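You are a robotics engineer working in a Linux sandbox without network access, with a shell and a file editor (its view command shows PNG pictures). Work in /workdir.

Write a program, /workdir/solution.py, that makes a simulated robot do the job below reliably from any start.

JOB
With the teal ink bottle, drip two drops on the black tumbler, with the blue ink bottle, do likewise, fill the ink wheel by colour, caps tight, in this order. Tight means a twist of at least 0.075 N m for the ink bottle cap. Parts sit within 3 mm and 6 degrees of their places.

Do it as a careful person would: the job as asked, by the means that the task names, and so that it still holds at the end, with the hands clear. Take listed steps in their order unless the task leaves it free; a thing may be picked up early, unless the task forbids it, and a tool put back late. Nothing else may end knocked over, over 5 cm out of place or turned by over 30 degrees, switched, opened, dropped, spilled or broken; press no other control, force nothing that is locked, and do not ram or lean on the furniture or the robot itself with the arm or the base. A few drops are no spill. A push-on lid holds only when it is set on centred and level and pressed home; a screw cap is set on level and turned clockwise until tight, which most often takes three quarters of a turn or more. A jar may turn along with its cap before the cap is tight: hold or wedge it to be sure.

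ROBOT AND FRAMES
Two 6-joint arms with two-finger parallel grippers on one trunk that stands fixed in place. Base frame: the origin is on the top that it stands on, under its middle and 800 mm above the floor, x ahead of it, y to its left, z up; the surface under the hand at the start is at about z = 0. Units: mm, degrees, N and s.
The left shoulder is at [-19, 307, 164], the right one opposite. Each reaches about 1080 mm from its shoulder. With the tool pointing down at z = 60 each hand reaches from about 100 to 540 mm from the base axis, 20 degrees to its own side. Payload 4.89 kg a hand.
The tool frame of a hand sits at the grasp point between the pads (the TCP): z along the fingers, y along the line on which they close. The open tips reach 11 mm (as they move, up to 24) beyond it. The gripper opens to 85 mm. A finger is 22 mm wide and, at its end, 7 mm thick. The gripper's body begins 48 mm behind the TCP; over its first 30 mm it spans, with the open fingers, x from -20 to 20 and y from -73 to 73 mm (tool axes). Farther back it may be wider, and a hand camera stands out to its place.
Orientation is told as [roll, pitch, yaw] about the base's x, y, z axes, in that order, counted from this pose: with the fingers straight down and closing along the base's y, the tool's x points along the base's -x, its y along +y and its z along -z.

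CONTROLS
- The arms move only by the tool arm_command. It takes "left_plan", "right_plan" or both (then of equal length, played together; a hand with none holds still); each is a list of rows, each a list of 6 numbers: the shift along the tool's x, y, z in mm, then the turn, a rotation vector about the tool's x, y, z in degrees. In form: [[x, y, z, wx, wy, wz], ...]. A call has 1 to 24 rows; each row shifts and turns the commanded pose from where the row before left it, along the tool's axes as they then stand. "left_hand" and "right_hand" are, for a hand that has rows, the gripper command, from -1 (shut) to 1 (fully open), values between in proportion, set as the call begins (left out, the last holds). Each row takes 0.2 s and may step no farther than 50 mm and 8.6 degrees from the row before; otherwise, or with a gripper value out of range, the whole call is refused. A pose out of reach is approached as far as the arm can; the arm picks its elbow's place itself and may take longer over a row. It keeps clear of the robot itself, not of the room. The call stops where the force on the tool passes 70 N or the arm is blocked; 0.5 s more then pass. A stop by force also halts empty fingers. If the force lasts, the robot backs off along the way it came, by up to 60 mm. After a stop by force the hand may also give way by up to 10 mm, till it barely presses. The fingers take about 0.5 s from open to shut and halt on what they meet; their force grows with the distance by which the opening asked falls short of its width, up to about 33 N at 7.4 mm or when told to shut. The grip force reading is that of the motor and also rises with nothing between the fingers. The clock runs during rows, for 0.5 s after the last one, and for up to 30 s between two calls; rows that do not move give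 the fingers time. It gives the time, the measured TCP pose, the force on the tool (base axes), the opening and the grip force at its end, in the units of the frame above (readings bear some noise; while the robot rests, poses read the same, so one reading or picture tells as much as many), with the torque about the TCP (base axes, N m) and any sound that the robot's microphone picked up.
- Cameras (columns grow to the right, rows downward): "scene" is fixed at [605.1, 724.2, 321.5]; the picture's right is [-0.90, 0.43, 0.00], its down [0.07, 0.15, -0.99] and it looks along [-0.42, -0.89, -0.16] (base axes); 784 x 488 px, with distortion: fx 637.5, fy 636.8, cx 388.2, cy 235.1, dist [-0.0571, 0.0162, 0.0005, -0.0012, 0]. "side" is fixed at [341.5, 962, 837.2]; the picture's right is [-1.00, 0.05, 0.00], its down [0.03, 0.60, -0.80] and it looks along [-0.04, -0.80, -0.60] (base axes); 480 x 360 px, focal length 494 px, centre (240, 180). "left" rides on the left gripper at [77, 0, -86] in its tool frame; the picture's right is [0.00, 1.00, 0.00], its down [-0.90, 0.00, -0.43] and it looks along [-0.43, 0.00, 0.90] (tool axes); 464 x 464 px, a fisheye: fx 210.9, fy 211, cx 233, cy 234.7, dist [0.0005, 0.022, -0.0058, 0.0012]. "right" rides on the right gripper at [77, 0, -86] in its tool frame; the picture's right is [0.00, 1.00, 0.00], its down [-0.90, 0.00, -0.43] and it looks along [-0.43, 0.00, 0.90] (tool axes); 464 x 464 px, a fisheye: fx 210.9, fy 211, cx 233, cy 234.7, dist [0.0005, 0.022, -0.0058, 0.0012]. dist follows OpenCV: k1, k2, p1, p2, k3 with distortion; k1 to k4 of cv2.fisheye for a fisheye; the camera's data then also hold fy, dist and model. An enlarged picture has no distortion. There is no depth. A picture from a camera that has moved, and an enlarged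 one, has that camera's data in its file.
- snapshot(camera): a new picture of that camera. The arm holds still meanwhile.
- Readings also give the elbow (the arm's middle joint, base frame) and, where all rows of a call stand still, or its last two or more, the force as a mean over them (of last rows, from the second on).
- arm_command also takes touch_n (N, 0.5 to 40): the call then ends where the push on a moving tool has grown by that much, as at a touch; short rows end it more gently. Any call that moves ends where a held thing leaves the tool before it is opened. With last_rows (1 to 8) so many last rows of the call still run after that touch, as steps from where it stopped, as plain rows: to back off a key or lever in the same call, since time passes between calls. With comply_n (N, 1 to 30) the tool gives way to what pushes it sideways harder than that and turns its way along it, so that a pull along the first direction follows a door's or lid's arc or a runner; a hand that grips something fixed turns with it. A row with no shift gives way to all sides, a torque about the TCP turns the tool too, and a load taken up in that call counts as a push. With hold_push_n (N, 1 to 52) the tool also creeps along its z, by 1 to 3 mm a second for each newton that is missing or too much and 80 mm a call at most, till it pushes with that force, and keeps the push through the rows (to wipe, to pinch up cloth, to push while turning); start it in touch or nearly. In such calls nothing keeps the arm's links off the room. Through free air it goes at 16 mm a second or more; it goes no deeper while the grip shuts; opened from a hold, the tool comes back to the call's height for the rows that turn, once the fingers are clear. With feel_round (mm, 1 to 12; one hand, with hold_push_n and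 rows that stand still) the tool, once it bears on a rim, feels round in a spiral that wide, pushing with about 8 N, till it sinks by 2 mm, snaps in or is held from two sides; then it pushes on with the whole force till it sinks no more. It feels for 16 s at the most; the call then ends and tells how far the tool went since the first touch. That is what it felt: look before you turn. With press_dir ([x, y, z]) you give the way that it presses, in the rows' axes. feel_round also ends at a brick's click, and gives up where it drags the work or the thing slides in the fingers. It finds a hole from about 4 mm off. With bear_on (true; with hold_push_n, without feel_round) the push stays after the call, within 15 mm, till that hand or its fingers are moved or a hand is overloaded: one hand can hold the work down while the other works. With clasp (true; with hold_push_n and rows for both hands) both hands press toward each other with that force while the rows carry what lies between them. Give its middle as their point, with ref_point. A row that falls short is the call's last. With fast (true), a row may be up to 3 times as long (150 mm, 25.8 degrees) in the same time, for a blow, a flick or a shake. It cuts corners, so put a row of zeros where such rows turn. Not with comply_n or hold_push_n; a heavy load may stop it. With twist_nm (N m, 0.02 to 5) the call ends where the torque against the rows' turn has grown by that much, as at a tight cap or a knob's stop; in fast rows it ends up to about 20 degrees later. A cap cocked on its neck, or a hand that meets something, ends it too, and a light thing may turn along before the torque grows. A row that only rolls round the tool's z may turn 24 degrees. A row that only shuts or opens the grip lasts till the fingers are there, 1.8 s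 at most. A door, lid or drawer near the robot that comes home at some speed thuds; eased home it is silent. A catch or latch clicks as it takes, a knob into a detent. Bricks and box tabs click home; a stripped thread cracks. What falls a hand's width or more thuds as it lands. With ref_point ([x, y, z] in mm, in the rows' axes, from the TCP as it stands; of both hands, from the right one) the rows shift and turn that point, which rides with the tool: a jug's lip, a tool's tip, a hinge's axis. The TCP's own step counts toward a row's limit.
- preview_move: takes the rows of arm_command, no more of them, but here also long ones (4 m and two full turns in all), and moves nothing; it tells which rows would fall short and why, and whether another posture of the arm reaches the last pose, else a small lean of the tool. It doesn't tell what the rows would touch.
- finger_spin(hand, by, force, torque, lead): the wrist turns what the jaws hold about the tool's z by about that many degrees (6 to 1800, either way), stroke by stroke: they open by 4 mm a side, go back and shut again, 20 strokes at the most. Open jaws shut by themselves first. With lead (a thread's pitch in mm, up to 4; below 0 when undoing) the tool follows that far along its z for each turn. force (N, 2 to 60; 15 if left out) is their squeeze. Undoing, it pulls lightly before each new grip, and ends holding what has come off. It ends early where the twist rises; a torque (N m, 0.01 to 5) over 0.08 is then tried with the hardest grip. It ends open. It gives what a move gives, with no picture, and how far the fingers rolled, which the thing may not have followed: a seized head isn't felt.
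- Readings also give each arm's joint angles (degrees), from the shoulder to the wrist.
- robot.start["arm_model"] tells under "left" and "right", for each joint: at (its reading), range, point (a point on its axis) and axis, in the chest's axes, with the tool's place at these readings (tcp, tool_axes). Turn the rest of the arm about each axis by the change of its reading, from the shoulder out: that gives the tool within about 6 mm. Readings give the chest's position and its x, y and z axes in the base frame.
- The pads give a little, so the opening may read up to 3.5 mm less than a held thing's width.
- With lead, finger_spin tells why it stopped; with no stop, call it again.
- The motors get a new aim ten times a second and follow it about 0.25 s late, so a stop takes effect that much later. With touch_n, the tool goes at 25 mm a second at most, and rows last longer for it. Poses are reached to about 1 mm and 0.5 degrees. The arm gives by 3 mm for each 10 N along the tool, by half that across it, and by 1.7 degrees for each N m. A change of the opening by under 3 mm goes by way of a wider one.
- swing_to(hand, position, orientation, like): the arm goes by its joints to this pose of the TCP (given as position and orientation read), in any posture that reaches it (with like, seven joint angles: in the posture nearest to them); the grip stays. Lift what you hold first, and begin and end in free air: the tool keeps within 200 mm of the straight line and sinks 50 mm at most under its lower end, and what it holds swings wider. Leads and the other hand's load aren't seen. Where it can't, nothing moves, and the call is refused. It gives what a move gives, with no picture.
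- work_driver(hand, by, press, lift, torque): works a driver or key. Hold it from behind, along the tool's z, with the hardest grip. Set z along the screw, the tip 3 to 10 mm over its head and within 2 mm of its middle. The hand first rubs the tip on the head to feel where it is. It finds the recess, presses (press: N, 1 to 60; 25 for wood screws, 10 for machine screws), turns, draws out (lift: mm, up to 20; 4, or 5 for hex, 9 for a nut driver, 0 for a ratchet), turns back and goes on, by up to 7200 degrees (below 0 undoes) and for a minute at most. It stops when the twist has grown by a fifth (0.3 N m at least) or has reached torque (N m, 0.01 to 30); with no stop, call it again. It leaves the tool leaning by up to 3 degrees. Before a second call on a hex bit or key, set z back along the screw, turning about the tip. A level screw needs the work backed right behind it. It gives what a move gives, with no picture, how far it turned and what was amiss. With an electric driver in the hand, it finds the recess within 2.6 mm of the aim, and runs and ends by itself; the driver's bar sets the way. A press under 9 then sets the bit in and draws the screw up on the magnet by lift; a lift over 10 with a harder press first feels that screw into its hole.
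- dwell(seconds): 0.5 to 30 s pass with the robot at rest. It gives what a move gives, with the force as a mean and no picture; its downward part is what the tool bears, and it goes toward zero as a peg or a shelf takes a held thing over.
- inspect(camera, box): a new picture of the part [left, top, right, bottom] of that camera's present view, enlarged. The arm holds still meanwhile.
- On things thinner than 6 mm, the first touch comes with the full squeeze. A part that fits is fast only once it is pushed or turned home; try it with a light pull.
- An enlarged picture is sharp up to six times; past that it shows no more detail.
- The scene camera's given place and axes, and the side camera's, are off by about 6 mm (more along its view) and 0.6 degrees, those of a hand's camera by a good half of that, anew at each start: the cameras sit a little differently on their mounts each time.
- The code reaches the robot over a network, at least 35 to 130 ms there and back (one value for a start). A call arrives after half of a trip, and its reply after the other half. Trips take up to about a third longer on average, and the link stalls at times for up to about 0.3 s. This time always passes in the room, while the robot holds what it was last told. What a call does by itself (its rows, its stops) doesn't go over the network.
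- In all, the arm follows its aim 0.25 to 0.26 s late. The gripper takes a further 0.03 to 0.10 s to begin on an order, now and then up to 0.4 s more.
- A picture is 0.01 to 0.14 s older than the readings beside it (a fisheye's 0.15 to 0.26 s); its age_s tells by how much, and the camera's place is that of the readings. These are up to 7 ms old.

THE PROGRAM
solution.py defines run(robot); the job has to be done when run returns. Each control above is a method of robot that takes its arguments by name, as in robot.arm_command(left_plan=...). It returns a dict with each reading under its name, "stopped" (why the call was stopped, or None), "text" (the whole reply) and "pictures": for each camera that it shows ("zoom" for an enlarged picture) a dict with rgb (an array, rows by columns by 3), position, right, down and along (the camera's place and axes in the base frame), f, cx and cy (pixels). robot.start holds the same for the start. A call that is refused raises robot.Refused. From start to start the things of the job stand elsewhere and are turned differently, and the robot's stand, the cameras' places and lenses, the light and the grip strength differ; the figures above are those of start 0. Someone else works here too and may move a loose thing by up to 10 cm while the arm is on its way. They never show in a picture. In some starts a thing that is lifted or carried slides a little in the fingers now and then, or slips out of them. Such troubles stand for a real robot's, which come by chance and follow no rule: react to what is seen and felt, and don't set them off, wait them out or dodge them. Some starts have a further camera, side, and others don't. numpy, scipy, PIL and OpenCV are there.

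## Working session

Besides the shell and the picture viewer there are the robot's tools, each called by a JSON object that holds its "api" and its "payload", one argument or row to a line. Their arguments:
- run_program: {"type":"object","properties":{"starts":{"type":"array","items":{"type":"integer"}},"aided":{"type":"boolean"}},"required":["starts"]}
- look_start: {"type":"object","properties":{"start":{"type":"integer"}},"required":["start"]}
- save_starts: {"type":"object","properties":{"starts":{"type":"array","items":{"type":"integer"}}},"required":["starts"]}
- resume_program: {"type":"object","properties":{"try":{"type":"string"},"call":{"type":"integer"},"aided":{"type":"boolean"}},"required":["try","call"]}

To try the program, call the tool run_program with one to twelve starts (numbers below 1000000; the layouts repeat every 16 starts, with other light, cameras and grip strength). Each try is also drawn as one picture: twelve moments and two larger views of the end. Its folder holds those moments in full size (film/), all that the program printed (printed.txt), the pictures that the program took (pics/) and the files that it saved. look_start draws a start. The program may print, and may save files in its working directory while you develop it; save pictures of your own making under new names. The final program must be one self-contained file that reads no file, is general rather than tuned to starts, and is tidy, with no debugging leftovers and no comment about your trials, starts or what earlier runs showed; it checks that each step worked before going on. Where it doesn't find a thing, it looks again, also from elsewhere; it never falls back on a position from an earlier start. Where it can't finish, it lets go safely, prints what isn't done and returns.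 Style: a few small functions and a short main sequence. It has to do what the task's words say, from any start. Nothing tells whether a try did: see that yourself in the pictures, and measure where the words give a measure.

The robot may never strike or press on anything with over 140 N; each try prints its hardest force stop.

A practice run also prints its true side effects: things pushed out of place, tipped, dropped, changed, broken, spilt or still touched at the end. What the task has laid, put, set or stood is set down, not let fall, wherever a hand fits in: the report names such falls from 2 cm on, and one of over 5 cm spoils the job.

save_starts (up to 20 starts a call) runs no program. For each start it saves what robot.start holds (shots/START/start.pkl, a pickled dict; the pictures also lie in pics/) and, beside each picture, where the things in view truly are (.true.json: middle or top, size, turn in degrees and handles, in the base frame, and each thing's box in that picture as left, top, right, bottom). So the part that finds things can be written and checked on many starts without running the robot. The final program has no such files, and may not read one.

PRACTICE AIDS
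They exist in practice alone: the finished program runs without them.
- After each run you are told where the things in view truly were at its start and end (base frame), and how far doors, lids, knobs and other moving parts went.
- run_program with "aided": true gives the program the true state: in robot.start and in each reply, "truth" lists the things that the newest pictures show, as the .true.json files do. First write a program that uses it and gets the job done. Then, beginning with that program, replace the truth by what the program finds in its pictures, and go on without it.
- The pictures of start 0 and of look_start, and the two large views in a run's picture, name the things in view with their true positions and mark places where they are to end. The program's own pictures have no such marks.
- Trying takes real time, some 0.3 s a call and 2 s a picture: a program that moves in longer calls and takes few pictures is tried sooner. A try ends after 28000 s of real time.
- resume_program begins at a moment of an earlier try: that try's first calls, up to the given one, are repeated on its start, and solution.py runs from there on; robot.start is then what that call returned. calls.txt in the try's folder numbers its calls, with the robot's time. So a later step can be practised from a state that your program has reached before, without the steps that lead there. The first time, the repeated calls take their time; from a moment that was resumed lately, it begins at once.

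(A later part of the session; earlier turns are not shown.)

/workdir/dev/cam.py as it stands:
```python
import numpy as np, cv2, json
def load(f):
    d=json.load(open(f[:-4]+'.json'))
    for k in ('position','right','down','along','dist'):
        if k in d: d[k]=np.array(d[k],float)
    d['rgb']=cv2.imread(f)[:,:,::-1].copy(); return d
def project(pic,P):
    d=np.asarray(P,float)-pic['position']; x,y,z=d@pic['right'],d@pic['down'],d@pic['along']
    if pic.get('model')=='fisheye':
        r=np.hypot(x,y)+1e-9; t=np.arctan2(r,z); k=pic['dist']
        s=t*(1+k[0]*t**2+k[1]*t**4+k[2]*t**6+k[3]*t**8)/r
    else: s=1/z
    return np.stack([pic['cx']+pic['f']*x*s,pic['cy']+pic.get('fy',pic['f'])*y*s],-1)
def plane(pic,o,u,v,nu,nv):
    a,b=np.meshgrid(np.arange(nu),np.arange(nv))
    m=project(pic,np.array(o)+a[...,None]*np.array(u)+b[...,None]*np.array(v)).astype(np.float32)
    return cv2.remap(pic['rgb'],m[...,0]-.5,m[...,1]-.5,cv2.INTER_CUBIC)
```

```bash
cd /workdir && cat src/c_hand.py src/d_bench.py
```

```text
# ---------------------------------------------------------------- the arms

class Hand:
    """The left hand and its camera. A pose is a position and the angles (yaw, tilt, roll)."""

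    def __init__(self, robot):
        self.robot, self.reading = robot, robot.start
        self.angles = np.array([robot.start["left_orientation"][2], 0.0, 0.0])
        self.held, self.held_width = None, 0  # the held thing is told in the tool frame
        self.mount = np.zeros(6)
        self.lens = robot.start["pictures"]["left"]
        self.lens_pose = self.position, self.axes

    @property
    def position(self):
        return np.array(self.reading["left_position"], float)

    @property
    def axes(self):
        return tool_axes(self.reading["left_orientation"])

    @property
    def width(self):
        return self.reading["left_width"]

    @property
    def squeeze(self):
        return self.reading["left_grip_force"]

    @property
    def slipped(self):
        return self.held and (self.width < self.held_width - 3 or self.squeeze < 1)

    def play(self, rows, width=None, **options):
        """Run rows; tell whether a touch or twist that was asked for ended them."""
        if width is not None:
            options["left_hand"] = float(np.clip(width / 42.5 - 1, -1, 1))
        for first in range(0, len(rows), 24):
            self.reading = self.robot.arm_command(left_plan=rows[first:first + 24], **options)
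            stop = self.reading["stopped"]
            if stop and "asked" not in stop and "feel_round" not in options:
                raise Trouble(stop)
            if self.slipped:
                raise Trouble("a thing has slipped in the fingers")
            if stop:
                return True
        return False

    def move(self, *legs, stride=45, **options):
        """Go through legs of (position, angles) in straight lines, resting at each corner."""
        path = [(self.position, self.angles)]
        for goal, goal_angles in legs:
            start, angles = path[-1]
            turn = np.subtract(goal_angles, angles)
            count = int(max(norm(goal - start) / stride, abs(turn).sum() / 7.5)) + 1
            path += [(start + share * (goal - start), angles + share * turn)
                     for share in [*np.arange(1, count + 1) / count, 1]]
        poses = [(self.position, self.axes)] + [(point, posed(angles)) for point, angles in path[1:]]
        try:
            self.play(rows_through(poses), **options)
        finally:
            self.angles = min(path[::-1], key=lambda pose: round(10 * norm(posed(pose[1]) - self.axes)))[1]

    def travel(self, goal, angles, height=CARRY, **options):
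        """Rise to a safe height, cross over and come down to the goal."""
        if apart(goal, self.position) < 10 and np.allclose(angles, self.angles, atol=2):
            height = goal[2]
        legs = [(level(goal, max(height, goal[2])), angles)]
        if self.position[2] < height - 3:
            legs.insert(0, (level(self.position, height), self.angles))
        if goal[2] < height:
            legs.append((goal, angles))
        self.move(*legs, **options)

    def shift(self, goal, stride=25, **options):
        """Go straight to the goal without turning."""
        count = int(norm(goal - self.position) / stride) + 2
        poses = [(point, self.axes) for point in np.linspace(self.position, goal, count)]
        return self.play(rows_through(poses) + [STILL], **options)

    def settle(self, goal):
        for _ in range(2):
            if apart(goal, self.position) > 0.7 or abs(goal[2] - self.position[2]) > 3:
                self.shift(goal)

    def sink(self, z, force=3):
        """Go straight down; tell whether something was touched on the way."""
        return self.shift(level(self.position, z), stride=5, touch_n=force)

    def rise(self, z=CARRY):
        if self.position[2] < z - 3:
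            self.shift(level(self.position, z))

    def grip(self, width):
        self.play([STILL], width)

    def hold(self, thing):
        """Note how a thing lies in the fingers, which have centred it between them."""
        foot = (thing.foot - self.position) @ self.axes * [1, 0, 1]
        self.held, self.held_width = replace(thing, foot=foot, axis=thing.axis @ self.axes), self.width

    def release(self, play=7):
        self.held = None
        self.grip(self.width + play)

    def glance(self):
        time.sleep(PICTURE_AGE)
        picture = self.robot.snapshot(camera="left")["pictures"]["left"]
        return View(balanced(picture), self.mount)

    def look(self, point, half):
        """An enlarged picture of what lies within half mm of the point."""
        position, axes = self.lens_pose
        lens = View(self.lens, self.mount)
        point = position + axes @ self.axes.T @ (point - self.position)
        size = half * self.lens["f"] / norm(point - lens.eye)
        middle = np.clip(lens.pixel(point), size, len(self.lens["rgb"]) - size)
        box = [int(edge) for edge in (*(middle - size), *(middle + size))]
        time.sleep(PICTURE_AGE)
        picture = self.robot.inspect(camera="left", box=box)["pictures"]["zoom"]
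        return View(balanced(picture), self.mount)


def right_pose(start, joints):
    """The right tool's position and axes for these joint angles, in the chest's axes."""
    model = start["arm_model"]["right"]
    position, axes = np.array(model["tcp"], float), np.array(model["tool_axes"], float).T
    for j in reversed(range(len(joints))):
        turn = Rotation.from_rotvec(np.multiply(model["axis"][j], joints[j] - model["at"][j]),
                                    degrees=True).as_matrix()
        position, axes = turn @ (position - model["point"][j]) + model["point"][j], turn @ axes
    return position, axes


def park_right_arm(robot):
    """Fold the right arm away; its shoulder turns off the table before its upper arm moves."""
    joints = [np.array(robot.dwell(seconds=0.5)["right_joint angles"], float)]
    turned = [max(joints[0][0], 0), *joints[0][1:]]
    for goal in (turned, [10, -40, 0, 70, 30, 90, 0], [60, -45, 0, 70, 25, 90, 0]):
        joints += list(np.linspace(joints[-1], goal, int(abs(goal - joints[-1]).max() / 3) + 2)[1:])
    rows = rows_through([right_pose(robot.start, angles) for angles in joints])
    for first in range(0, len(rows), 24):
        if robot.arm_command(right_plan=rows[first:first + 24])["stopped"]:
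            raise Trouble("the right arm was stopped")


# ---------------------------------------------------------------- the table

class Bench:
    """What is known of the table, and of the work done on it."""

    def __init__(self, start):
        bases = [start["arm_model"][side]["point"][0] for side in ("left", "right")]
        self.fixtures = [[0, 0, 1000, 45], [30, 0, 60, 50]] + [[x, y, 160, 80] for x, y, _ in bases]
        self.things, self.seated, self.drops, self.tight = [], {}, [], set()
        self.wheel = self.wells = self.tumbler = None

    def bottle(self, colour):
        for thing in self.things:
            if thing.colour == colour:
                return thing
        raise Trouble(f"the {colour} bottle is not in sight")

    def well(self, colour):
        return level(rim_centres(self.wheel)[self.wells[COLOURS.index(colour)]], WELL_FLOOR)

    def room(self, position, angles, but=None):
        """The least gap between the hand and anything under or beside it; 10 mm is ample."""
        parts = position + HAND[:, :3] @ posed(angles).T
        others = [thing.balls for thing in [*self.things, *self.seated.values()] if thing is not but]
        balls = np.vstack([self.fixtures, [[x, y, 8, 19] for x, y, _ in rim_centres(self.wheel)],
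                           *others])
        above = np.clip(parts[:, 2:] - balls[:, 2], 0, None)
        gaps = np.hypot(apart(parts[:, None], balls[:, :3]), above) - HAND[:, 3:] - balls[:, 3]
        return min(gaps.min(), 10)

    def roomy_angles(self, position, near, yaws=YAWS, but=None):
        """Angles for a hand that points down: with most room, and near to a given yaw."""
        choice = [(yaw, 0, 0) for yaw in sorted(yaws, key=lambda yaw: abs(yaw - near))]
        return max(choice, key=lambda angles: self.room(position, angles, but))

    def free_spot(self, *grasps):
        """A place on the bare table with room for each grasp (offset, angles)."""
        middle = level(self.tumbler[0], 0) + [-165, -35, 0]
        spots = sorted(grid(middle + [30, 0, 0], 90, 10).reshape(-1, 3), key=partial(apart, middle))
        return max(spots, key=lambda spot: min(self.room(spot + offset, angles)
                                               for offset, angles in grasps))


def hover(hand, point, yaw):
    """Bring the camera straight above the point."""
    hand.travel(level(point, CARRY + 10) + CAMERA_OFFSET * heading(yaw), (yaw, 0, 0))


def calibrate(hand, bench):
    """Learn how the camera sits on the hand by looking at the wheel from all sides."""
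    views = []
    for yaw, offset in ((-180, (0, 60, 160)), (-90, (-60, 0, 240)), (0, (0, 60, 160)),
                        (90, (-60, 0, 160))):
        hand.travel(level(bench.wheel, 0) + offset, (yaw, 0, 0), 160 if views else CARRY)
        views.append(hand.look(level(bench.wheel, WELL_RIM), 95))
    hand.mount, bench.wheel = fit_mount(views, bench.wheel)
    shares = rim_colours(View(views[-1].picture, hand.mount), bench.wheel)
    bench.wells = linear_sum_assignment(shares.T, maximize=True)[1]


def locate_wheel(hand, bench):
    """Find the wheel's pose anew from above, and return that view."""
    hover(hand, bench.wheel, hand.angles[0])
    view = hand.look(level(bench.wheel, WELL_RIM), 105)
    score, rough = rough_wheel([view], bench.wheel, 24)
    if score < 0.15:
        raise Trouble("the wheel is not where it was")
    pose = exact_wheel(view, rough)
    shares = rim_colours(view, pose)
    notches = np.argmax([np.roll(shares, -n, 0)[bench.wells].trace() for n in range(len(shares))])
    bench.wheel = pose + [0, 0, notches * 360 / len(shares)]
    for colour, bottle in bench.seated.items():
        bottle.foot = bench.well(colour)
    log("wheel", score, bench.wheel, seen_rims(view, pose, 3)[1])  #DEV
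    return view


def read_colours(hand, bench, known):
    """Look down on each bottle that is not where one was known to be, and deal out the colours."""
    bottles = [thing for thing in bench.things if thing.shape != "cap"]
    for bottle in sorted(bottles, key=lambda bottle: -bottle.foot[1]):
        twins = [old for old in known
                 if old.shape == bottle.shape and norm(old.balls - bottle.balls, axis=1).max() < 6]
        if twins:
            bottle.shades = twins[0].shades
            continue
        hover(hand, bottle.at(40), 70)
        view = hand.look(bottle.at(45), 30 if bottle.stands else 65)
        score, seen = fit_thing([view], bottle, 6, 0.4, range(-10, 11, 2))
        bottle.shades = ink_shades(view, seen)
        log("colour", bottle.foot, score, seen.foot, bottle.shades, SHADES[bottle.shades.argmax()], 0)  #DEV
    free = [shade not in bench.seated for shade in SHADES]
    suits = np.reshape([bottle.shades for bottle in bottles], (-1, len(SHADES))) * free
    for i, j in zip(*linear_sum_assignment(suits, maximize=True)):
        bottles[i].colour = SHADES[j] if suits[i, j] > 0.3 else None


def survey(hand, bench, offset):
    """Look the whole table over from two sides."""
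    views = []
    for position, yaw in STATIONS:
        hand.travel(position + offset, (yaw, 0, 0), width=85)
        views.append(hand.glance())
    score, wheel = rough_wheel(views, np.array([350, -150, 0]), 350)
    log("survey wheel", score, wheel)  #DEV
    if score < 0.15:
        raise Trouble("the wheel is not in sight")
    bench.wheel = wheel
    if bench.tumbler is None:
        calibrate(hand, bench)
        views = [View(view.picture, hand.mount) for view in views]
        near, far = bench.tumbler = sorted(find_tumbler(views), key=partial(apart, bench.wheel))
        bench.fixtures += [[*point, TUMBLER_RADIUS] for point in np.linspace(near, far, 10)[1:]]
        log("tumbler", near, far)  #DEV
    else:
        locate_wheel(hand, bench)
    complete = {*bench.seated, *(thing.colour for thing in bench.things)} >= {*COLOURS}
    known, bench.things = bench.things if complete else [], find_things(views, bench.wheel)
    read_colours(hand, bench, known)
```

```bash
cd /workdir && cat src/e_handling.py src/f_job.py
```

```text
# ---------------------------------------------------------------- taking and setting down

def locate(hand, thing, angles, opening):
    """Go near the thing and find it anew."""
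    middle = thing.at(thing.length / 2)
    hand.travel(level(middle - 90 * posed(angles)[:, 2], 135), angles, width=opening)
    view = hand.look(middle, 55 if thing.stands else 70)
    score, seen = fit_thing([view], thing, 14, 0.4, range(-16, 17, 2))
    log("locate", thing.shape, thing.colour, score, thing.foot, seen.foot, seen.axis)  #DEV
    if score < FOUND or apart(seen.at(thing.length / 2), middle) > 13:
        raise Trouble("a thing is not where it was")
    thing.foot, thing.axis = seen.foot, seen.axis


def straddle(hand, thing, grasp):
    """Lower the open fingers on both sides of the thing."""
    top = thing.at(thing.length)[2] + (0 if thing.stands else thing.radius)
    hand.settle(level(grasp, top + 28))
    if hand.sink(grasp[2], 5) and hand.position[2] > grasp[2] + 4:
        raise Trouble("something is in the way of the fingers")


def lift(hand, bench, thing):
    if hand.width < 13 or hand.squeeze < 2:
        raise Trouble("the fingers have missed")
    hand.hold(thing)
    bench.things.remove(thing)
    hand.rise()


def take(hand, bench, thing, grasp):
    straddle(hand, thing, grasp)
    hand.grip(0)
    lift(hand, bench, thing)


def pick(hand, bench, thing):
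    """Lift a thing by its top, standing it up first if it lies."""
    if not thing.stands:
        thing = stand_up(hand, bench, thing)
    height = GRIP_HEIGHT[thing.shape]
    locate(hand, thing, bench.roomy_angles(thing.at(height), hand.angles[0], but=thing), 35)
    take(hand, bench, thing, thing.at(height))


def lower(hand, foot, angles, margin, force=3):
    """Lower the held thing's foot on a point till it touches; tell how far above that it is."""
    goal = foot - posed(angles) @ hand.held.foot
    hand.travel(goal + margin * UP, angles)
    hand.settle(goal + margin * UP)
    if not hand.sink(goal[2] - 7, force):
        raise Trouble("the held thing has touched nothing")
    return hand.position[2] - goal[2]


def set_down(hand, bench, foot, angles, margin=22):
    """Set the held thing on the table and return it."""
    lower(hand, foot, angles, margin)
    thing = replace(hand.held, foot=foot, axis=hand.axes @ hand.held.axis)
    thing.axis = UP if thing.stands else heading(bearing(thing.axis))
    bench.things.append(thing)
    hand.release(16)
    hand.rise(135)
    return thing


def stand_up(hand, bench, thing):
    """Lay a lying thing where there is room, take it with a leaning hand and swing it upright."""
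    along = 22 if thing.shape == "cap" else 35
    middle = 7 if thing.shape == "cap" else 28
    yaws = [yaw for yaw in bearing(thing.axis) + np.array([-360, -180, 0, 180])
            if YAWS[0] <= yaw <= YAWS[-1]]
    yaw = bench.roomy_angles(level(thing.at(middle), 26), 0, yaws, but=thing)[0]
    locate(hand, thing, (yaw, 0, 0), 44)
    yaw += wrap(2 * (bearing(thing.axis) - yaw)) / 2
    hand.move((level(thing.at(middle), 120), (yaw, 0, 0)))
    take(hand, bench, thing, level(thing.at(middle), 26))

    lay = (AISLE if hand.held.axis[0] > 0 else AISLE - 180, 0, 0)
    leaning, upright = (AISLE, -30, 0), (AISLE, 60, 0)
    spot = bench.free_spot((26 * UP, lay), (26 * UP, leaning), (along * UP, upright))
    thing = set_down(hand, bench, level(spot + along * heading(AISLE), thing.radius), lay)
    locate(hand, thing, (AISLE, 0, 0), 44)
    hand.move((level(thing.at(along), 135), (bearing(-thing.axis), *leaning[1:])))
    take(hand, bench, thing, level(thing.at(along), 26))
    return set_down(hand, bench, spot, upright)


def let_go(hand, bench):
    """Free the hand safely, whatever it was doing."""
    hand.held_width = 8
    if hand.slipped or not hand.held:
        hand.release()
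    above = level(hand.position, min(max(hand.position[2], CARRY) + 30, 300))
    hand.move((above, hand.angles), (above, hand.angles * [1, 1, 0]))
    if hand.held:
        angles = (AISLE, hand.angles[1], 0)
        set_down(hand, bench, bench.free_spot((-posed(angles) @ hand.held.foot, angles)), angles, 45)


# ---------------------------------------------------------------- the steps of the job

def hold_gently(hand):
    """Close on a bottle's body hard enough to lift it and no harder; return the opening asked."""
    opening = 26
    for _ in range(8):
        hand.grip(opening)
        if hand.squeeze < 2.9:
            opening -= 0.4
        elif hand.squeeze > 5.5:
            opening += 0.3
            hand.grip(34)
        else:
            return opening
    raise Trouble("the fingers find no gentle hold")


def squeeze_drop(hand, top, opening):
    """Squeeze little by little till a new blot shows under the nozzle; return the opening asked."""
    before, squeezes = blueness(hand.look(top, 40), top), [hand.squeeze] * 2
    for opening in np.arange(opening - 0.25, 15, -0.25):
        hand.grip(opening)
        squeezes.append(hand.squeeze)
        if squeezes[-1] > min(squeezes[-3:]) + 1:
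            change = (blueness(hand.look(top, 40), top) - before).max()
            log("blot", change, hand.squeeze)  #DEV
            if change > 0.15:
                return opening
    raise Trouble("no drop has come")


def drip(hand, bench, ink):
    """Take the bottle out of the crowd, hold it from the side and turn it over the tumbler."""
    down, side, reach = (AISLE, 0, 0), (AISLE, 70, 0), level(5 * heading(AISLE), 32)
    pick(hand, bench, bench.bottle(ink))
    bottle = set_down(hand, bench, bench.free_spot((reach, side)), down)
    locate(hand, bottle, down, 46)
    hand.move((level(bottle.foot + reach, 125), side))
    straddle(hand, bottle, bottle.foot + reach)
    opening = hold_gently(hand)
    lift(hand, bench, bottle)

    near, far = bench.tumbler
    yaw = bearing(far - near) - 90
    upright, over = (yaw, 70, 0), (yaw, 70, 168)
    while bench.drops.count(ink) < DROPS:
        top = near + (45 + 38 * len(bench.drops)) * heading(yaw + 90) + TUMBLER_RADIUS * UP
        goal = top + level(15 * heading(yaw), 55) - posed(over) @ hand.held.at(bottle.length)
        if not hand.angles[2]:
            hand.travel(goal + 30 * UP, upright)
        hand.move((goal, over), (goal, over), stride=20)
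        opening = squeeze_drop(hand, top, opening)
        bench.drops.append(ink)
    hand.move((hand.position + 30 * UP, upright))
    set_down(hand, bench, bench.free_spot((reach, side)), side)


def seat(hand, bench, colour):
    """Stand a bottle in the well of its colour."""
    pick(hand, bench, bench.bottle(colour))
    locate_wheel(hand, bench)
    well = bench.well(colour)
    angles = bench.roomy_angles(well + GRIP_HEIGHT["capped"] * UP, hand.angles[0])
    short = lower(hand, well, angles, 30, force=9)
    log("seat", colour, short)  #DEV
    if short > 9 and short - feel_round(hand) > 9:
        raise Trouble(f"the {colour} bottle does not go into its well")
    bench.seated[colour] = replace(hand.held, foot=well, axis=UP)
    hand.release()


def feel_round(hand):
    """Search for the opening under the held thing; tell how far it has sunk."""
    height = hand.position[2]
    hand.play([STILL] * 2, hold_push_n=8, feel_round=3.5)
    return height - hand.position[2]


def set_cap(hand, bench, colour):
    """Set a loose cap on a bottle in the wheel and start its thread."""
    caps = [thing for thing in bench.things if thing.shape == "cap"]
    if not caps:
        raise Trouble("no loose cap is in sight")
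    pick(hand, bench, max(caps, key=lambda cap: (cap.stands, cap.foot[1])))
    locate_wheel(hand, bench)
    for offset in [0, *2.2 * heading(np.array([0, 180, 60, 240, 120, 300]))]:
        short = lower(hand, bench.well(colour) + CAP_SEAT * UP + offset, (YAWS[-1], 0, 0), 40)
        log("cap", colour, short)  #DEV
        if short < COLLAR:  # it has passed the nozzle's tip
            break
    if short > 6 and short - feel_round(hand) > 8:
        raise Trouble("the cap does not go on its neck")
    hand.held, bench.seated[colour].shape = None, "capped"
    turn(hand, 230, hold_push_n=10)
    hand.release()


def turn(hand, degrees, **options):
    """Turn clockwise about the tool's axis; tell whether the twist asked for was met."""
    yaw = hand.angles[0] - degrees / 2
    try:
        return hand.play([STILL] * 4 + [[0, 0, 0, 0, 0, degrees / 20]] * 20, **options)
    finally:
        hand.angles = np.array([yaw + wrap(hand.reading["left_orientation"][2] - yaw), 0, 0])


def tighten(hand, bench, colour):
    """Bear down on the cap's collar, so that the bottle cannot turn along, and twist the cap."""
    home = bench.well(colour) + (CAP_SEAT + COLLAR + FINGERTIPS) * UP
    for _ in range(4):
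        hand.travel(home + 28 * UP, (YAWS[-1], 0, 0), home[2] + 28, width=15)
        hand.settle(home + 28 * UP)
        if not hand.sink(home[2] - 6) or hand.position[2] > home[2] + 6:
            raise Trouble(f"the cap of the {colour} bottle is not where it should be")
        hand.grip(0)
        hand.play([STILL] * 3, hold_push_n=40, bear_on=True)
        met = turn(hand, 160, hold_push_n=40, twist_nm=0.13)
        log("tight", colour, met, hand.position[2] - home[2])  #DEV
        hand.shift(hand.position + 3 * UP, width=15)
        if met:
            bench.tight.add(colour)
            return
    raise Trouble(f"the cap of the {colour} bottle does not get tight")


def check_wheel(hand, bench):
    """See that each bottle that was put in the wheel is still there."""
    view = locate_wheel(hand, bench)
    for colour, bottle in list(bench.seated.items()):
        score, seen = fit_thing([view], bottle, 3, 0.4)
        log("check", colour, score, seen.foot - bottle.foot)  #DEV


def work(hand, bench):
    """Do what is left of the job."""
    for ink in INKS:
        if bench.drops.count(ink) < DROPS:
            drip(hand, bench, ink)
    for bottle in sorted(bench.things, key=lambda thing: (not thing.stands, -thing.foot[1])):
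        if bottle.colour in COLOURS:
            seat(hand, bench, bottle.colour)
    if len(bench.seated) < len(COLOURS):
        raise Trouble("a bottle is not in sight")
    for colour in COLOURS:
        if bench.seated[colour].shape == "open":
            set_cap(hand, bench, colour)
    locate_wheel(hand, bench)
    for colour in COLOURS:
        if colour not in bench.tight:
            tighten(hand, bench, colour)
    check_wheel(hand, bench)


def undone(bench):
    return ([f"dripping the {ink} ink" for ink in INKS if bench.drops.count(ink) < DROPS]
            + [f"seating the {colour} bottle" for colour in COLOURS if colour not in bench.seated]
            + [f"tightening the {colour} cap" for colour in COLOURS if colour not in bench.tight])


def run(robot):
    robot = Spy(robot)  #DEV
    hand, bench = Hand(robot), Bench(robot.start)
    for attempt in range(ATTEMPTS):
        try:
            if bench.wheel is None:
                hand.travel(np.array([400, 0, 300]), (0, 0, 0), 300)
                park_right_arm(robot)
            survey(hand, bench, 20 * heading(137 * attempt) * (attempt > 0))
            work(hand, bench)
            break
        except (Trouble, robot.Refused) as trouble:
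            print("Trouble:", trouble)
            log("TROUBLE", trouble)  #DEV
            for _ in range(3):
                with suppress(Trouble, robot.Refused):
                    let_go(hand, bench)
                    break
    print("Not done: " + ", ".join(undone(bench)) if undone(bench) else "Done.")
```

```bash
cd /workdir && cat dev/build.sh dev/wrap.py dev/ed.py dev/sm.sh dev/show.py; ls dev runs | head -150; cat dev/mock.py | head -80; ls shots
```

```text
#!/bin/bash
cd /workdir
if [ "$1" = final ]; then cat src/*.py | grep -v '#DEV' > solution.py; else cat src/*.py dev/wrap.py "$@" > solution.py; fi
python3 -c "import ast;ast.parse(open('/workdir/solution.py').read())"; date

# ---- DEV
import pickle, base64, json, time as _time
np.set_printoptions(suppress=True, linewidth=220, precision=2)
_LOG = []
def log(*a):
    with open('log.txt', 'a') as f:
        print(*[round(float(x), 2) if isinstance(x, (float, np.floating)) else np.array(x) if isinstance(x, list) and x and isinstance(x[0], (float, np.floating)) else x for x in a], file=f)
class Spy:
    def __init__(s, r, n=0): s.r = r; s.start = r.start; s.Refused = r.Refused; s.n = n; s.truth = {}; s.note(r.start)
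    def note(s, o):
        if 'truth' in o:
            with open('truth.jsonl', 'a') as f: print(json.dumps([s.n, o['truth']]), file=f)
            s.truth = o['truth']
    def __getattr__(s, name):
        def call(**k):
            o = getattr(s.r, name)(**k); s.n += 1; s.note(o)
            k = {a: len(b) if a.endswith('plan') else round((b + 1) * 42.5, 1) if a.endswith('_hand') else b for a, b in k.items()}
            if 'left_position' in o:
                log('  #%d' % s.n, name[:5], ' '.join('%s=%s' % (a.replace('left_', ''), b) for a, b in k.items()), 't', o['time_s'], o['left_position'], o['left_orientation'], 'F', o['left_force'], 'M', o['left_moment'][2], 'w', o['left_width'], 'g', o['left_grip_force'], 'q7', o['left_joint angles'][6], 'STOP ' + str(o['stopped'])[:150] if o['stopped'] else '', {a: b for a, b in o.items() if not a.startswith(('left', 'right', 'chest', 'stopped')) and a not in ('text', 'pictures', 'truth', 'time_s', 'arm_model')} or '')
            else: log('  #%d' % s.n, name)
            return o
        return call
def sub(f,a,b):
    s=open('/workdir/src/'+f).read(); assert s.count(a)==1,(f,a,s.count(a)); open('/workdir/src/'+f,'w').write(s.replace(a,b))
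def cut(f,a,b,new):
    s=open('/workdir/src/'+f).read(); i=s.index(a); j=s.index(b,i+1) if b else len(s); open('/workdir/src/'+f,'w').write(s[:i]+new+s[j:])
A,B,C,D,E,F='a_head.py b_vision.py c_hand.py d_bench.py e_handling.py f_job.py'.split()
#!/bin/bash
# summary of runs
for d in /workdir/runs/$1; do echo "== $(basename $d) $(grep -o ' t [0-9.]*' $d/log.txt | tail -1)"; awk '/^  #/{n=$1} /^blot/{printf "%s%s ",($2>0.15?"*":""),$3; if($2>0.07&&$2<0.25)printf "(%s) ",$2} /^seat/{printf "%s:%.0f ",substr($2,1,2),$3} /^cap /{printf "CAP%s:%.0f ",substr($2,1,1),$3} /^tight/{printf "T%s%s:%.0f ",substr($2,1,2),($3=="True"?"":"!"),$4} /^TROUBLE/{printf "\n   %s %s\n",n,substr($0,9,70)} /^check/{printf "%s ",$3} END{print ""}' $d/log.txt; done
import sys,json,re,glob
# show.py run from to [name regex]: log lines with truth of named things
d=glob.glob('/workdir/runs/'+sys.argv[1])[0]; a,b=int(sys.argv[2]),int(sys.argv[3]); pat=sys.argv[4] if len(sys.argv)>4 else None
T={}
try: T=dict(json.loads(l) for l in open(d+'/truth.jsonl'))
except Exception: pass
n=0
for l in open(d+'/log.txt'):
    m=re.match(r'  #(\d+)',l)
    if m: n=int(m[1])
    if a<=n<=b and not l.startswith('guess'):
        l=re.sub(r'\s+',' ',l).replace('[ ','[').replace(' ]',']').replace('arm_c ','').replace('stopped in row','r').replace('(left hand): the','')
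        l=re.sub(r' q7 \S+','',l)
        if 'STOP' in l: l=l[:l.index('STOP')+(110 if 'feel' in l else 24)]
        x=''
        if m and pat and ' t ' in l:
            p=[float(v) for v in re.search(r' t \S+ \[(.*?)\]',l)[1].split()]
            x=[(*map(int,t['centre']),int(t['yaw']),t['tilt']) for t in T.get(n,[]) if re.search(pat,t['name']) and (t['name']!='ink bottle cap' or abs(t['centre'][0]-p[0])+abs(t['centre'][1]-p[1])<16)]
        print(l.strip(),str(x).replace(' ','') if x else '')
dev:
bright.py
build.sh
cal.py
cal2.py
cam.py
cams2.py
e20.py
e21.py
e22.py
e23.py
e24.py
e25.py
e26.py
ed.py
kin.py
last.sh
lib0.py
mock.py
mont.py
moved.py
off.py
show.py
sm.sh
summ.py
summ2.py
t1.py
t10.py
t11.py
t12.py
t13.py
t14.py
t15.py
t16.py
t17.py
t18.py
t19.py
t2.py
t3.py
t4.py
t5.py
t6.py
t7.py
t8.py
t9.py
vis.py
wrap.py

runs:
002_start2
003_start2
005_start2
006_start2
007_start2
008_start2
009_start2
010_start2
011_start2
012_start2
013_start2
014_start2
015_start2
016_start2
017_start2
018_start12
018_start16
018_start2
019_start2
020_start17
020_start28
021_start18
022_start18
023_start32
023_start33
023_start35
023_start44
024_start33
025_start34
025_start36
025_start37
025_start38
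025_start40
025_start41
025_start42
025_start43
026_start42
# kinematic dry run to catch plain code errors
exec(open('/workdir/dev/off.py').read())
import pickle,types
time.sleep=lambda s:0
start=pickle.load(open('/workdir/shots/12/start.pkl','rb'))
class R:
    class Refused(Exception): pass
    def __init__(s): s.start=start; s.p=np.array(start['left_position'],float); s.a=tool_axes(start['left_orientation']); s.w=85; s.t=0; s.n=0
    def dwell(s,seconds): return start
    def arm_command(s,left_plan=(),right_plan=(),left_hand=None,**o):
        stop=None; s.n+=1
        if left_hand is not None: s.w=(left_hand+1)*42.5
        for i,r in enumerate(left_plan):
            assert norm(r[:3])<=50 and (norm(r[3:])<=8.6 or not any(r[:5])),r
            if FAIL and np.random.rand()<FAIL: stop='force'; break
            s.p=s.p+s.a@r[:3]; s.a=s.a@Rotation.from_rotvec(r[3:],degrees=True).as_matrix()
        s.t+=0.2*len(left_plan or right_plan)+0.6
        if 'touch_n' in o and s.w<30: stop='asked'; s.p[2]+=6
        if 'twist_nm' in o: stop='asked'
        ori=(Rotation.from_matrix(s.a)*Rotation.from_euler('Y',180,degrees=True).inv()).as_euler('xyz',degrees=True)
        return dict(left_position=s.p,left_orientation=ori,left_width=max(s.w,15),left_grip_force=4+max(26-s.w,0)*3,stopped=stop)
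def survey(hand,bench,offset):
    bench.wheel=np.array([416,-200,20.]); bench.wells=np.arange(9); bench.tumbler=[np.array([350,20,96.]),np.array([350,250,96.])]
    bench.things=[Thing('open' if c in INKS else 'capped',np.array([200+60*(i%2),-100-30*i,0.]),UP,c) for i,c in enumerate(COLOURS) if c not in bench.seated]+[Thing('cap',np.array([150,-150-50*i,0.]),UP) for i in (0,1)]
    bench.things[-1].axis=heading(40)
def locate_wheel(hand,bench): hover(hand,bench.wheel,hand.angles[0])
Hand.look=lambda s,p,h:s
def fit_thing(v,t,*a): return 0.5,t
def blueness(h,top): return np.array([h.squeeze//4.5])
def log(*a): pass
Spy=lambda r:r
for FAIL in (0,0.001,0.002,0.002,0.004,0.004):
    r=R(); run(r); print(r.t,r.n)
0
1
10
1000
1001
1002
1003
11
12
13
14
15
16
18
2
23
28
3
31
39
4
44
5
6
60
7
8
9
```

```bash
cd /workdir && cat solution.py | tail -60; ls runs/025_start42 runs/025_start43; tail -30 runs/025_start42/printed.txt
```

```text
def undone(bench):
    return ([f"dripping the {ink} ink" for ink in INKS if bench.drops.count(ink) < DROPS]
            + [f"seating the {colour} bottle" for colour in COLOURS if colour not in bench.seated]
            + [f"tightening the {colour} cap" for colour in COLOURS if colour not in bench.tight])


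def run(robot):
    robot = Spy(robot)  #DEV
    hand, bench = Hand(robot), Bench(robot.start)
    for attempt in range(ATTEMPTS):
        try:
            if bench.wheel is None:
                hand.travel(np.array([400, 0, 300]), (0, 0, 0), 300)
                park_right_arm(robot)
            survey(hand, bench, 20 * heading(137 * attempt) * (attempt > 0))
            work(hand, bench)
            break
        except (Trouble, robot.Refused) as trouble:
            print("Trouble:", trouble)
            log("TROUBLE", trouble)  #DEV
            for _ in range(3):
                with suppress(Trouble, robot.Refused):
                    let_go(hand, bench)
                    break
    print("Not done: " + ", ".join(undone(bench)) if undone(bench) else "Done.")

# ---- DEV
import pickle, base64, json, time as _time
np.set_printoptions(suppress=True, linewidth=220, precision=2)
_LOG = []
def log(*a):
    with open('log.txt', 'a') as f:
        print(*[round(float(x), 2) if isinstance(x, (float, np.floating)) else np.array(x) if isinstance(x, list) and x and isinstance(x[0], (float, np.floating)) else x for x in a], file=f)
class Spy:
    def __init__(s, r, n=0): s.r = r; s.start = r.start; s.Refused = r.Refused; s.n = n; s.truth = {}; s.note(r.start)
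    def note(s, o):
        if 'truth' in o:
            with open('truth.jsonl', 'a') as f: print(json.dumps([s.n, o['truth']]), file=f)
            s.truth = o['truth']
    def __getattr__(s, name):
        def call(**k):
            o = getattr(s.r, name)(**k); s.n += 1; s.note(o)
            k = {a: len(b) if a.endswith('plan') else round((b + 1) * 42.5, 1) if a.endswith('_hand') else b for a, b in k.items()}
            if 'left_position' in o:
                log('  #%d' % s.n, name[:5], ' '.join('%s=%s' % (a.replace('left_', ''), b) for a, b in k.items()), 't', o['time_s'], o['left_position'], o['left_orientation'], 'F', o['left_force'], 'M', o['left_moment'][2], 'w', o['left_width'], 'g', o['left_grip_force'], 'q7', o['left_joint angles'][6], 'STOP ' + str(o['stopped'])[:150] if o['stopped'] else '', {a: b for a, b in o.items() if not a.startswith(('left', 'right', 'chest', 'stopped')) and a not in ('text', 'pictures', 'truth', 'time_s', 'arm_model')} or '')
            else: log('  #%d' % s.n, name)
            return o
        return call

def run(robot):
    robot = Spy(robot)
    hand = Hand(robot)
    hand.travel(np.array([400, 0, 300]), (0, 0, 0), 300)
    park_right_arm(robot)
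    hand.travel(np.array([200, -400, 230]), (-60, 0, 0), 230, width=35)
    print(hand.reading['left_joint angles'], hand.reading['left_elbow'])
    for xy in ((187, -413), (150, -450), (187, -480), (260, -470), (130, -380), (140, -300), (110, -250), (100, -120), (100, 0)):
        for yaw in (-150, -60, 30):
            poses = [(hand.position, hand.axes)] + [(level(xy, z), posed((yaw, 0, 0))) for z in (230, 135, 100, 76, 50, 26)]
            print(xy, yaw, robot.preview_move(left_plan=rows_through(poses))['text'][:420].replace('\n', ' '))
runs/025_start42:
calls.txt
film
film.png
log.txt
pics
printed.txt
solution.py
truth.jsonl

runs/025_start43:
calls.txt
film
film.png
log.txt
pics
printed.txt
solution.py
truth.jsonl
Trouble: the fingers have missed
Trouble: the fingers have missed
Trouble: the fingers have missed
Trouble: the fingers have missed
Not done: seating the pink bottle, tightening the red cap, tightening the orange cap, tightening the yellow cap, tightening the green cap, tightening the teal cap, tightening the blue cap, tightening the purple cap, tightening the pink cap, tightening the white cap
```

```bash
cd /workdir && cat dev/off.py dev/kin.py; ls shots/3 shots/3/pics; python3 - <<'E'
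import json,glob,numpy as np
for s in list(range(16))+[16,18,23,28,31,39,44,60,1000,1001,1002,1003]:
    T={}
    for f in glob.glob(f'shots/{s}/pics/*.true.json'):
        j=json.load(open(f))
        for t in (j if isinstance(j,list) else j.get('things',j)):
            c=t.get('centre')
            if c: T[(t['name'],round(c[0]),round(c[1]))]=t
    L=sorted([(round(float(np.hypot(k[1]-60,k[2]+420))),k[0].replace(' ink bottle',''),k[1],k[2]) for k in T if 'bottle' in k[0]])
    print(s,len(L),L[:3], 'x',min(l[2] for l in L),max(l[2] for l in L),'y',min(l[3] for l in L),max(l[3] for l in L))
E
```

```text
import sys,glob,re,json,time
sys.path.insert(0,'/workdir/dev')
from cam import load
exec(''.join(open(f).read() for f in sorted(glob.glob('/workdir/src/*.py'))))
np.set_printoptions(suppress=True,linewidth=200,precision=2)
def log(*a): print(*[round(float(x), 2) if isinstance(x, (float, np.floating)) else x for x in a])
def mount_of(d):
    try: return np.load(d+'/mount.npy')[:6]
    except Exception: return np.array(re.findall(r'mount \[(.*?)\]',open(d+'/log.txt').read())[-1].split(),float)[:6]
def views_of(d,kind): return [View(dict(balanced(load(f)),name=f),mount_of(d)) for f in sorted(glob.glob(d+'/pics/*%s.png'%kind)) if '/000_' not in f]
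def looks(d):
    "for each inspect call: (call, file, following log line, truth, last pose line)"
    files=sorted(glob.glob(d+'/pics/*zoom.png'),key=lambda f:int(f.split('/')[-1].split('_')[0]))
    L=open(d+'/log.txt').read().split('\n')
    try: T=dict(json.loads(l) for l in open(d+'/truth.jsonl'))
    except Exception: T={}
    out=[];pose=''
    for i,l in enumerate(L):
        m=re.match(r'  #(\d+) inspect',l)
        if m: out.append((int(m[1]),files[len(out)] if len(out)<len(files) else None,L[i+1],T.get(int(m[1]),[]),pose))
        elif ' t ' in l and l.startswith('  #'): pose=l
    return out
def vecs(l): return [np.array(v.split(),float) for v in re.findall(r'\[([-\d. e]*?)\]',l)]
def view_of(d,f): return View(balanced(load(f)),mount_of(d))
import numpy as np
from scipy.spatial.transform import Rotation as Rot
from lib0 import MODEL, rpy, rot, to_rpy, Z
J=(0,1,3,4,5,6)
def fk_all(h,q):
    m=MODEL[h]
    P=np.array(m['point']+[m['tcp']],float); A=np.array(m['axis'],float); R=np.array(m['tool_axes'],float).T
    for j in J[::-1]:
        T=rot(m['axis'][j],q[j]-m['at'][j]); c=np.array(m['point'][j])
        P[j+1:]=(P[j+1:]-c)@T.T+c; A[j+1:]=A[j+1:]@T.T; R=T@R
    return P+[0,0,164],A,R
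def ik(h,q,p,R):
    q=np.array(q,float)
    for it in range(50):
        P,A,Rc=fk_all(h,q)
        e=np.r_[(p-P[7])/200,Rot.from_matrix(R@Rc.T).as_rotvec()]
        if np.linalg.norm(e)<1e-4: break
        Jm=np.array([np.r_[np.cross(A[j],P[7]-P[j])/200,A[j]] for j in J]).T
        d=np.linalg.solve(Jm.T@Jm+1e-4*np.eye(6),Jm.T@e)
        d*=min(1,0.2/abs(d).max())
        q[list(J)]+=np.degrees(d)
    return q,np.linalg.norm(e)*200
def track(h,q,poses,verbose=True):
    P,A,R=fk_all(h,q); a=(P[7],R)
    for p,R1 in poses:
        p=np.array(p,float)
        w=Rot.from_matrix(a[1].T@R1).as_rotvec(); lo=np.full(7,1e9);hi=-lo; zmin=1e9;emax=0
        for t in np.linspace(0,1,21)[1:]:
            q,e=ik(h,q,a[0]+(p-a[0])*t,a[1]@Rot.from_rotvec(w*t).as_matrix())
            lo=np.minimum(lo,q);hi=np.maximum(hi,q);P,A,_=fk_all(h,q);zmin=min(zmin,P[4,2],P[5,2]);emax=max(e,emax)
        a=(p,R1); rg=np.array(MODEL[h]['range'])
        bad=[j for j in J if lo[j]<rg[j,0] or hi[j]>rg[j,1]]
        if verbose: print(p.round(),'q',q.round(),'elbow',P[3].round(),'w1',P[4].round(),'w2',P[5].round(),'w3',(P[7]-242*R1[:,2]).round(),'zmin %.0f err %.1f'%(zmin,emax),'BAD' if bad else '',bad or '')
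    return q
def aim(az,tilt,roll=0):
    "tool z leaning by tilt toward azimuth az, camera on the upper side for roll 0"
    return rot(Z,az)@rot([0,1,0],-tilt)@rpy([0,0,180])@rot(Z,roll)
shots/3:
pics
start.pkl

shots/3/pics:
000_left.json
000_left.png
000_left.true.json
000_right.json
000_right.png
000_right.true.json
000_scene.json
000_scene.png
000_scene.true.json
000_side.json
000_side.png
000_side.true.json
0 11 [(159, 'pink', 209, -364), (211, 'purple', 206, -267), (258, 'ink bottle cap', 162, -183)] x 162 385 y -364 -63
1 14 [(142, 'pink', 163, -322), (206, 'ink bottle cap', 237, -315), (206, 'purple', 237, -315)] x 163 419 y -397 -119
2 14 [(164, 'purple', 184, -313), (179, 'ink bottle cap', 234, -380), (179, 'pink', 234, -380)] x 162 363 y -397 -99
3 13 [(130, 'pink', 186, -387), (174, 'purple', 201, -318), (204, 'ink bottle cap', 162, -243)] x 162 649 y -550 -105
4 15 [(143, 'purple', 162, -320), (153, 'pink', 213, -410), (199, 'ink bottle cap', 163, -250)] x 162 336 y -410 -142
5 14 [(157, 'ink bottle cap', 205, -361), (157, 'pink', 205, -361), (193, 'purple', 184, -272)] x 172 343 y -361 -60
6 15 [(156, 'ink bottle cap', 154, -296), (156, 'purple', 154, -296), (161, 'ink bottle cap', 215, -377)] x 154 361 y -397 -129
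7 15 [(123, 'ink bottle cap', 152, -339), (123, 'purple', 152, -339), (129, 'ink bottle cap', 189, -410)] x 152 400 y -410 -124
8 14 [(147, 'pink', 204, -391), (161, 'purple', 166, -299), (213, 'ink bottle cap', 162, -233)] x 160 380 y -397 -121
9 15 [(151, 'purple', 179, -327), (196, 'ink bottle cap', 244, -352), (196, 'pink', 244, -352)] x 159 361 y -397 -142
10 13 [(127, 'pink', 187, -413), (153, 'purple', 157, -302), (204, 'ink bottle cap', 178, -253)] x 157 390 y -413 -132
11 15 [(154, 'ink bottle cap', 165, -308), (154, 'pink', 165, -308), (213, 'ink bottle cap', 162, -233)] x 159 365 y -329 -119
12 12 [(178, 'pink', 238, -409), (180, 'purple', 207, -316), (214, 'ink bottle cap', 157, -229)] x 157 345 y -409 -142
13 12 [(119, 'pink', 176, -394), (180, 'purple', 217, -331), (213, 'ink bottle cap', 162, -233)] x 158 422 y -397 -87
14 12 [(162, 'pink', 221, -404), (182, 'purple', 216, -327), (199, 'ink bottle cap', 163, -250)] x 163 649 y -550 -146
15 15 [(168, 'blue', 174, -297), (171, 'ink bottle cap', 221, -362), (171, 'pink', 221, -362)] x 150 348 y -397 -160
16 11 [(159, 'pink', 209, -364), (211, 'purple', 206, -267), (258, 'ink bottle cap', 162, -183)] x 162 385 y -364 -63
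18 15 [(164, 'purple', 184, -313), (179, 'ink bottle cap', 234, -380), (179, 'pink', 234, -380)] x 162 363 y -397 -99
23 15 [(123, 'purple', 152, -339), (129, 'pink', 189, -410), (200, 'ink bottle cap', 156, -244)] x 152 400 y -410 -124
28 13 [(178, 'pink', 238, -409), (180, 'purple', 207, -316), (214, 'ink bottle cap', 157, -229)] x 157 345 y -409 -142
31 15 [(168, 'blue', 174, -297), (171, 'pink', 221, -362), (207, 'ink bottle cap', 150, -234)] x 150 348 y -397 -160
39 15 [(123, 'purple', 152, -339), (129, 'pink', 189, -410), (200, 'ink bottle cap', 156, -244)] x 152 400 y -410 -124
44 13 [(178, 'pink', 238, -409), (180, 'purple', 207, -316), (214, 'ink bottle cap', 157, -229)] x 157 649 y -550 -142
60 13 [(177, 'pink', 237, -409), (180, 'ink bottle cap', 207, -316), (180, 'purple', 207, -316)] x 157 345 y -409 -142
1000 15 [(147, 'ink bottle cap', 204, -391), (147, 'pink', 204, -391), (161, 'ink bottle cap', 166, -299)] x 160 380 y -397 -121
1001 13 [(151, 'purple', 179, -327), (196, 'pink', 244, -352), (199, 'ink bottle cap', 166, -252)] x 159 361 y -397 -142
1002 15 [(127, 'ink bottle cap', 187, -413), (127, 'pink', 187, -413), (153, 'ink bottle cap', 157, -302)] x 157 390 y -413 -132
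1003 13 [(154, 'pink', 165, -308), (213, 'ink bottle cap', 162, -233), (216, 'ink bottle cap', 251, -320)] x 159 365 y -329 -119
```

```bash
cd /workdir && cat runs/026_start42/printed.txt | cut -c1-330; python3 dev/show.py 025_start42 215 240 | cut -c1-220
```

```text
[71.2, 51.2, 0.0, 32.3, 83.3, 90.3, 11.3] [161.2, 101.7, 428.0]
(187, -413) -150 left hand would fall short: row 4, 5, 6 (row 4: the arm would meet the other arm; short by 21.0 mm and 0.0 degrees; no clear posture reaches the last pose from here; it does with the tool turned by [-14.0, 4.0, 0.0] degrees about the base axes)
(187, -413) -60 left hand would fall short: row 3, 4, 5, 6 (row 3: the arm would meet the other arm; short by 34.0 mm and 0.0 degrees; no clear posture reaches the last pose from here)
(187, -413) 30 left hand would fall short: row 3, 4, 5, 6 (row 3: the arm would meet the other arm; short by 36.0 mm and 0.0 degrees; no clear posture reaches the last pose from here; it does with the tool turned by [-15.0, 26.0, 0.0] degrees about the base axes)
(150, -450) -150 left hand would fall short: row 1, 2, 3, 4, 5, 6 (row 1: joint 3 at its end (1 is at the shoulder); short by 5.0 mm and 5.0 degrees; no clear posture reaches the last pose from here)
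(150, -450) -60 left hand would fall short: row 1, 2, 3, 4, 5, 6 (row 1: joint 3 at its end (1 is at the shoulder); short by 8.0 mm and 0.0 degrees; no clear posture reaches the last pose from here)
(150, -450) 30 left hand would fall short: row 1, 2, 3, 4, 5, 6 (row 1: joint 3 at its end (1 is at the shoulder); short by 5.0 mm and 5.0 degrees; no clear posture reaches the last pose from here)
(187, -480) -150 left hand would fall short: row 1, 2, 5, 6 (row 1: joint 3 at its end (1 is at the shoulder); short by 41.0 mm and 44.0 degrees; no clear posture reaches the last pose from here)
(187, -480) -60 left hand would fall short: row 1, 2, 4, 5, 6 (row 1: joint 3 at its end (1 is at the shoulder); short by 43.0 mm and 0.0 degrees; no clear posture reaches the last pose from here; it does with the tool turned by [-14.0, 4.0, 0.0] degrees about the base axes)
(187, -480) 30 left hand would fall short: row 1, 2, 5, 6 (row 1: joint 3 at its end (1 is at the shoulder); short by 41.0 mm and 44.0 degrees; no clear posture reaches the last pose from here)
(260, -470) -150 left hand would fall short: row 1, 2, 3 (row 1: joint 3 at its end (1 is at the shoulder); short by 47.0 mm and 44.0 degrees; another posture of the arm reaches the last pose)
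(260, -470) -60 left hand would fall short: row 1, 2 (row 1: joint 3 at its end (1 is at the shoulder); short by 51.0 mm and 0.0 degrees; another posture of the arm reaches the last pose)
(260, -470) 30 left hand would fall short: row 1, 2, 3 (row 1: joint 3 at its end (1 is at the shoulder); short by 48.0 mm and 44.0 degrees; another posture of the arm reaches the last pose)
(130, -380) -150 left hand would fall short: row 2, 3, 4, 5, 6 (row 2: the arm would meet the other arm; short by 89.0 mm and 0.0 degrees; no clear posture reaches the last pose from here)
(130, -380) -60 left hand would fall short: row 1, 2, 3, 4, 5, 6 (row 1: the arm would meet the other arm; short by 15.0 mm and 0.0 degrees; no clear posture reaches the last pose from here)
(130, -380) 30 left hand would fall short: row 2, 3, 4, 5, 6 (row 2: the arm would meet the other arm; short by 89.0 mm and 0.0 degrees; no clear posture reaches the last pose from here)
(140, -300) -150 every row is in reach
(140, -300) -60 left hand would fall short: row 3, 4, 5, 6 (row 3: the arm would meet the other arm; short by 9.0 mm and 0.0 degrees; no clear posture reaches the last pose from here; it does with the tool turned by [-14.0, 4.0, 0.0] degrees about the base axes)
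(140, -300) 30 left hand would fall short: row 2, 3, 4, 5, 6 (row 2: the arm would meet the other arm; short by 16.0 mm and 0.0 degrees; no clear posture reaches the last pose from here; it does with the tool turned by [-13.0, -7.0, 0.0] degrees about the base axes)
(110, -250) -150 every row is in reach
(110, -250) -60 every row is in reach
(110, -250) 30 every row is in reach
(100, -120) -150 every row is in reach
(100, -120) -60 every row is in reach
(100, -120) 30 every row is in reach
(100, 0) -150 every row is in reach
(100, 0) -60 every row is in reach
(100, 0) 30 every row is in reach
#215 inspect 
locate capped orange 0.43 [390. -332.5 0.] [390.03 -333.12 0.] [0. 0. 1.] 
#216 plan=2 t 329.8 [390.6 -332.7 116.4] [0. 0.1 0.1] F [0.6 -0.2 0.6] M -0.03 w 35.2 g 0.1 
#217 plan=2 t 330.8 [389.2 -333.5 118.2] [0. 0.1 0.1] F [-0.1 0. -0.4] M -0.04 w 35.2 g 0.1 
#218 plan=10 touch_n=5 t 333.4 [389.6 -333.5 75.5] [0. 0.1 0.1] F [0.3 -0.3 0.1] M 0.02 w 35.2 g 0.0 
#219 plan=1 hand=0.0 t 334.4 [389.6 -333.5 75.7] [0. 0.1 0.1] F [0.1 -0.2 -0.7] M 0.04 w 21.6 g 43.3 
#220 plan=6 t 336.1 [387.6 -333.9 191.4] [0. 0.1 0.1] F [-0.3 -0.2 -0.2] M 0.01 w 21.6 g 43.9 
#221 plan=5 t 337.7 [495.7 -200.8 201.1] [0. 0.1 0.1] F [0.5 0.6 0.] M 0.02 w 21.6 g 43.6 
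#222 inspect 
wheel 0.46 [416.69 -199.73 19.98] [0.91 0.57 1.08 0.47 0. 1.09 0.43 0.32 0.33] 
#223 plan=7 t 340.4 [406.3 -141.8 117.3] [0. -0.3 -0.4] F [0.1 0.2 -0.4] M -0.02 w 21.6 g 43.7 
#224 plan=2 t 341.4 [406.9 -144.1 117.2] [0. -0.2 -0.4] F [-0.3 -0.2 -1.6] M 0.02 w 21.6 g 43.7 
#225 plan=2 t 342.3 [405.9 -143.8 118.2] [0. -0.2 -0.4] F [-0.3 0.4 -0.3] M 0.0 w 21.6 g 44.0 
#226 plan=9 touch_n=9 t 344.5 [406.3 -143.4 87.8] [0. -0.2 -0.4] F [-0.2 0.6 0.8] M 0.02 w 21.6 g 44.1 STOP r 8  force on the t 
seat orange 0.1 
#227 plan=1 hand=28.6 t 345.5 [406.3 -143.3 87.8] [0. -0.2 -0.4] F [0.3 -0.5 0.3] M 0.03 w 29.2 g 0.1 
#228 plan=13 hand=35.0 t 348.6 [322.8 -343.4 133.3] [0. -0.2 0.1] F [0.2 -0.4 -0.6] M 0.0 w 35.1 g 0.0 
#229 inspect 
locate capped green 0.45 [322.5 -342.5 0.] [321.85 -343.18 0.] [0. 0. 1.] 
#230 plan=2 t 350.0 [322. -343.1 118.9] [0. -0.2 0.1] F [-0.1 0.3 -0.4] M 0.02 w 35.1 g 0.0 
#231 plan=10 touch_n=5 t 352.5 [321.5 -342.4 76.4] [0. -0.2 0.1] F [-0.6 0.3 0.5] M 0.0 w 35.1 g 0.1 
#232 plan=1 hand=0.0 t 353.5 [321.5 -342.4 76.5] [0. -0.2 0.1] F [-0.2 0. -0.1] M 0.0 w 21.8 g 43.9 
#233 plan=6 t 355.2 [322.3 -342.6 189.8] [0. -0.2 0.1] F [0.4 -0.6 0.4] M -0.01 w 21.8 g 44.2 
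#234 plan=6 t 357.0 [492.8 -199.3 197.7] [0.1 0.2 0.1] F [0.7 0.3 -0.3] M 0.0 w 21.8 g 44.1 
#235 inspect 
wheel 0.42 [416.77 -199.83 19.96] [0.9 0.52 0.51 0.38 0. 1.08 0.45 0.34 0.3] 
#236 plan=11 t 360.4 [469.7 -178.4 121.7] [-0.1 -0.3 -49.7] F [-0.2 -0.3 0.2] M -0.03 w 21.8 g 44.0 
#237 plan=2 t 361.3 [471.6 -181.2 118.1] [-0.1 -0.3 -49.7] F [0.3 -0.2 -0.4] M 0.02 w 21.8 g 44.0 
#238 plan=2 t 362.3 [470.5 -180.2 117.8] [-0.1 -0.3 -49.7] F [0.4 -0.1 0.] M 0.01 w 21.8 g 43.9 
#239 plan=9 touch_n=9 t 364.7 [470.6 -181.1 88.6] [-0.1 -0.3 -49.7] F [-0.9 0.2 0.9] M 0.02 w 21.8 g 44.1 STOP r 9  force on the t 
seat green 0.1 
#240 plan=1 hand=28.8 t 365.6 [470.6 -181.1 88.5] [-0.1 -0.3 -49.7] F [0.2 -1. 0.1] M -0.01 w 29.2 g 0.2 
```

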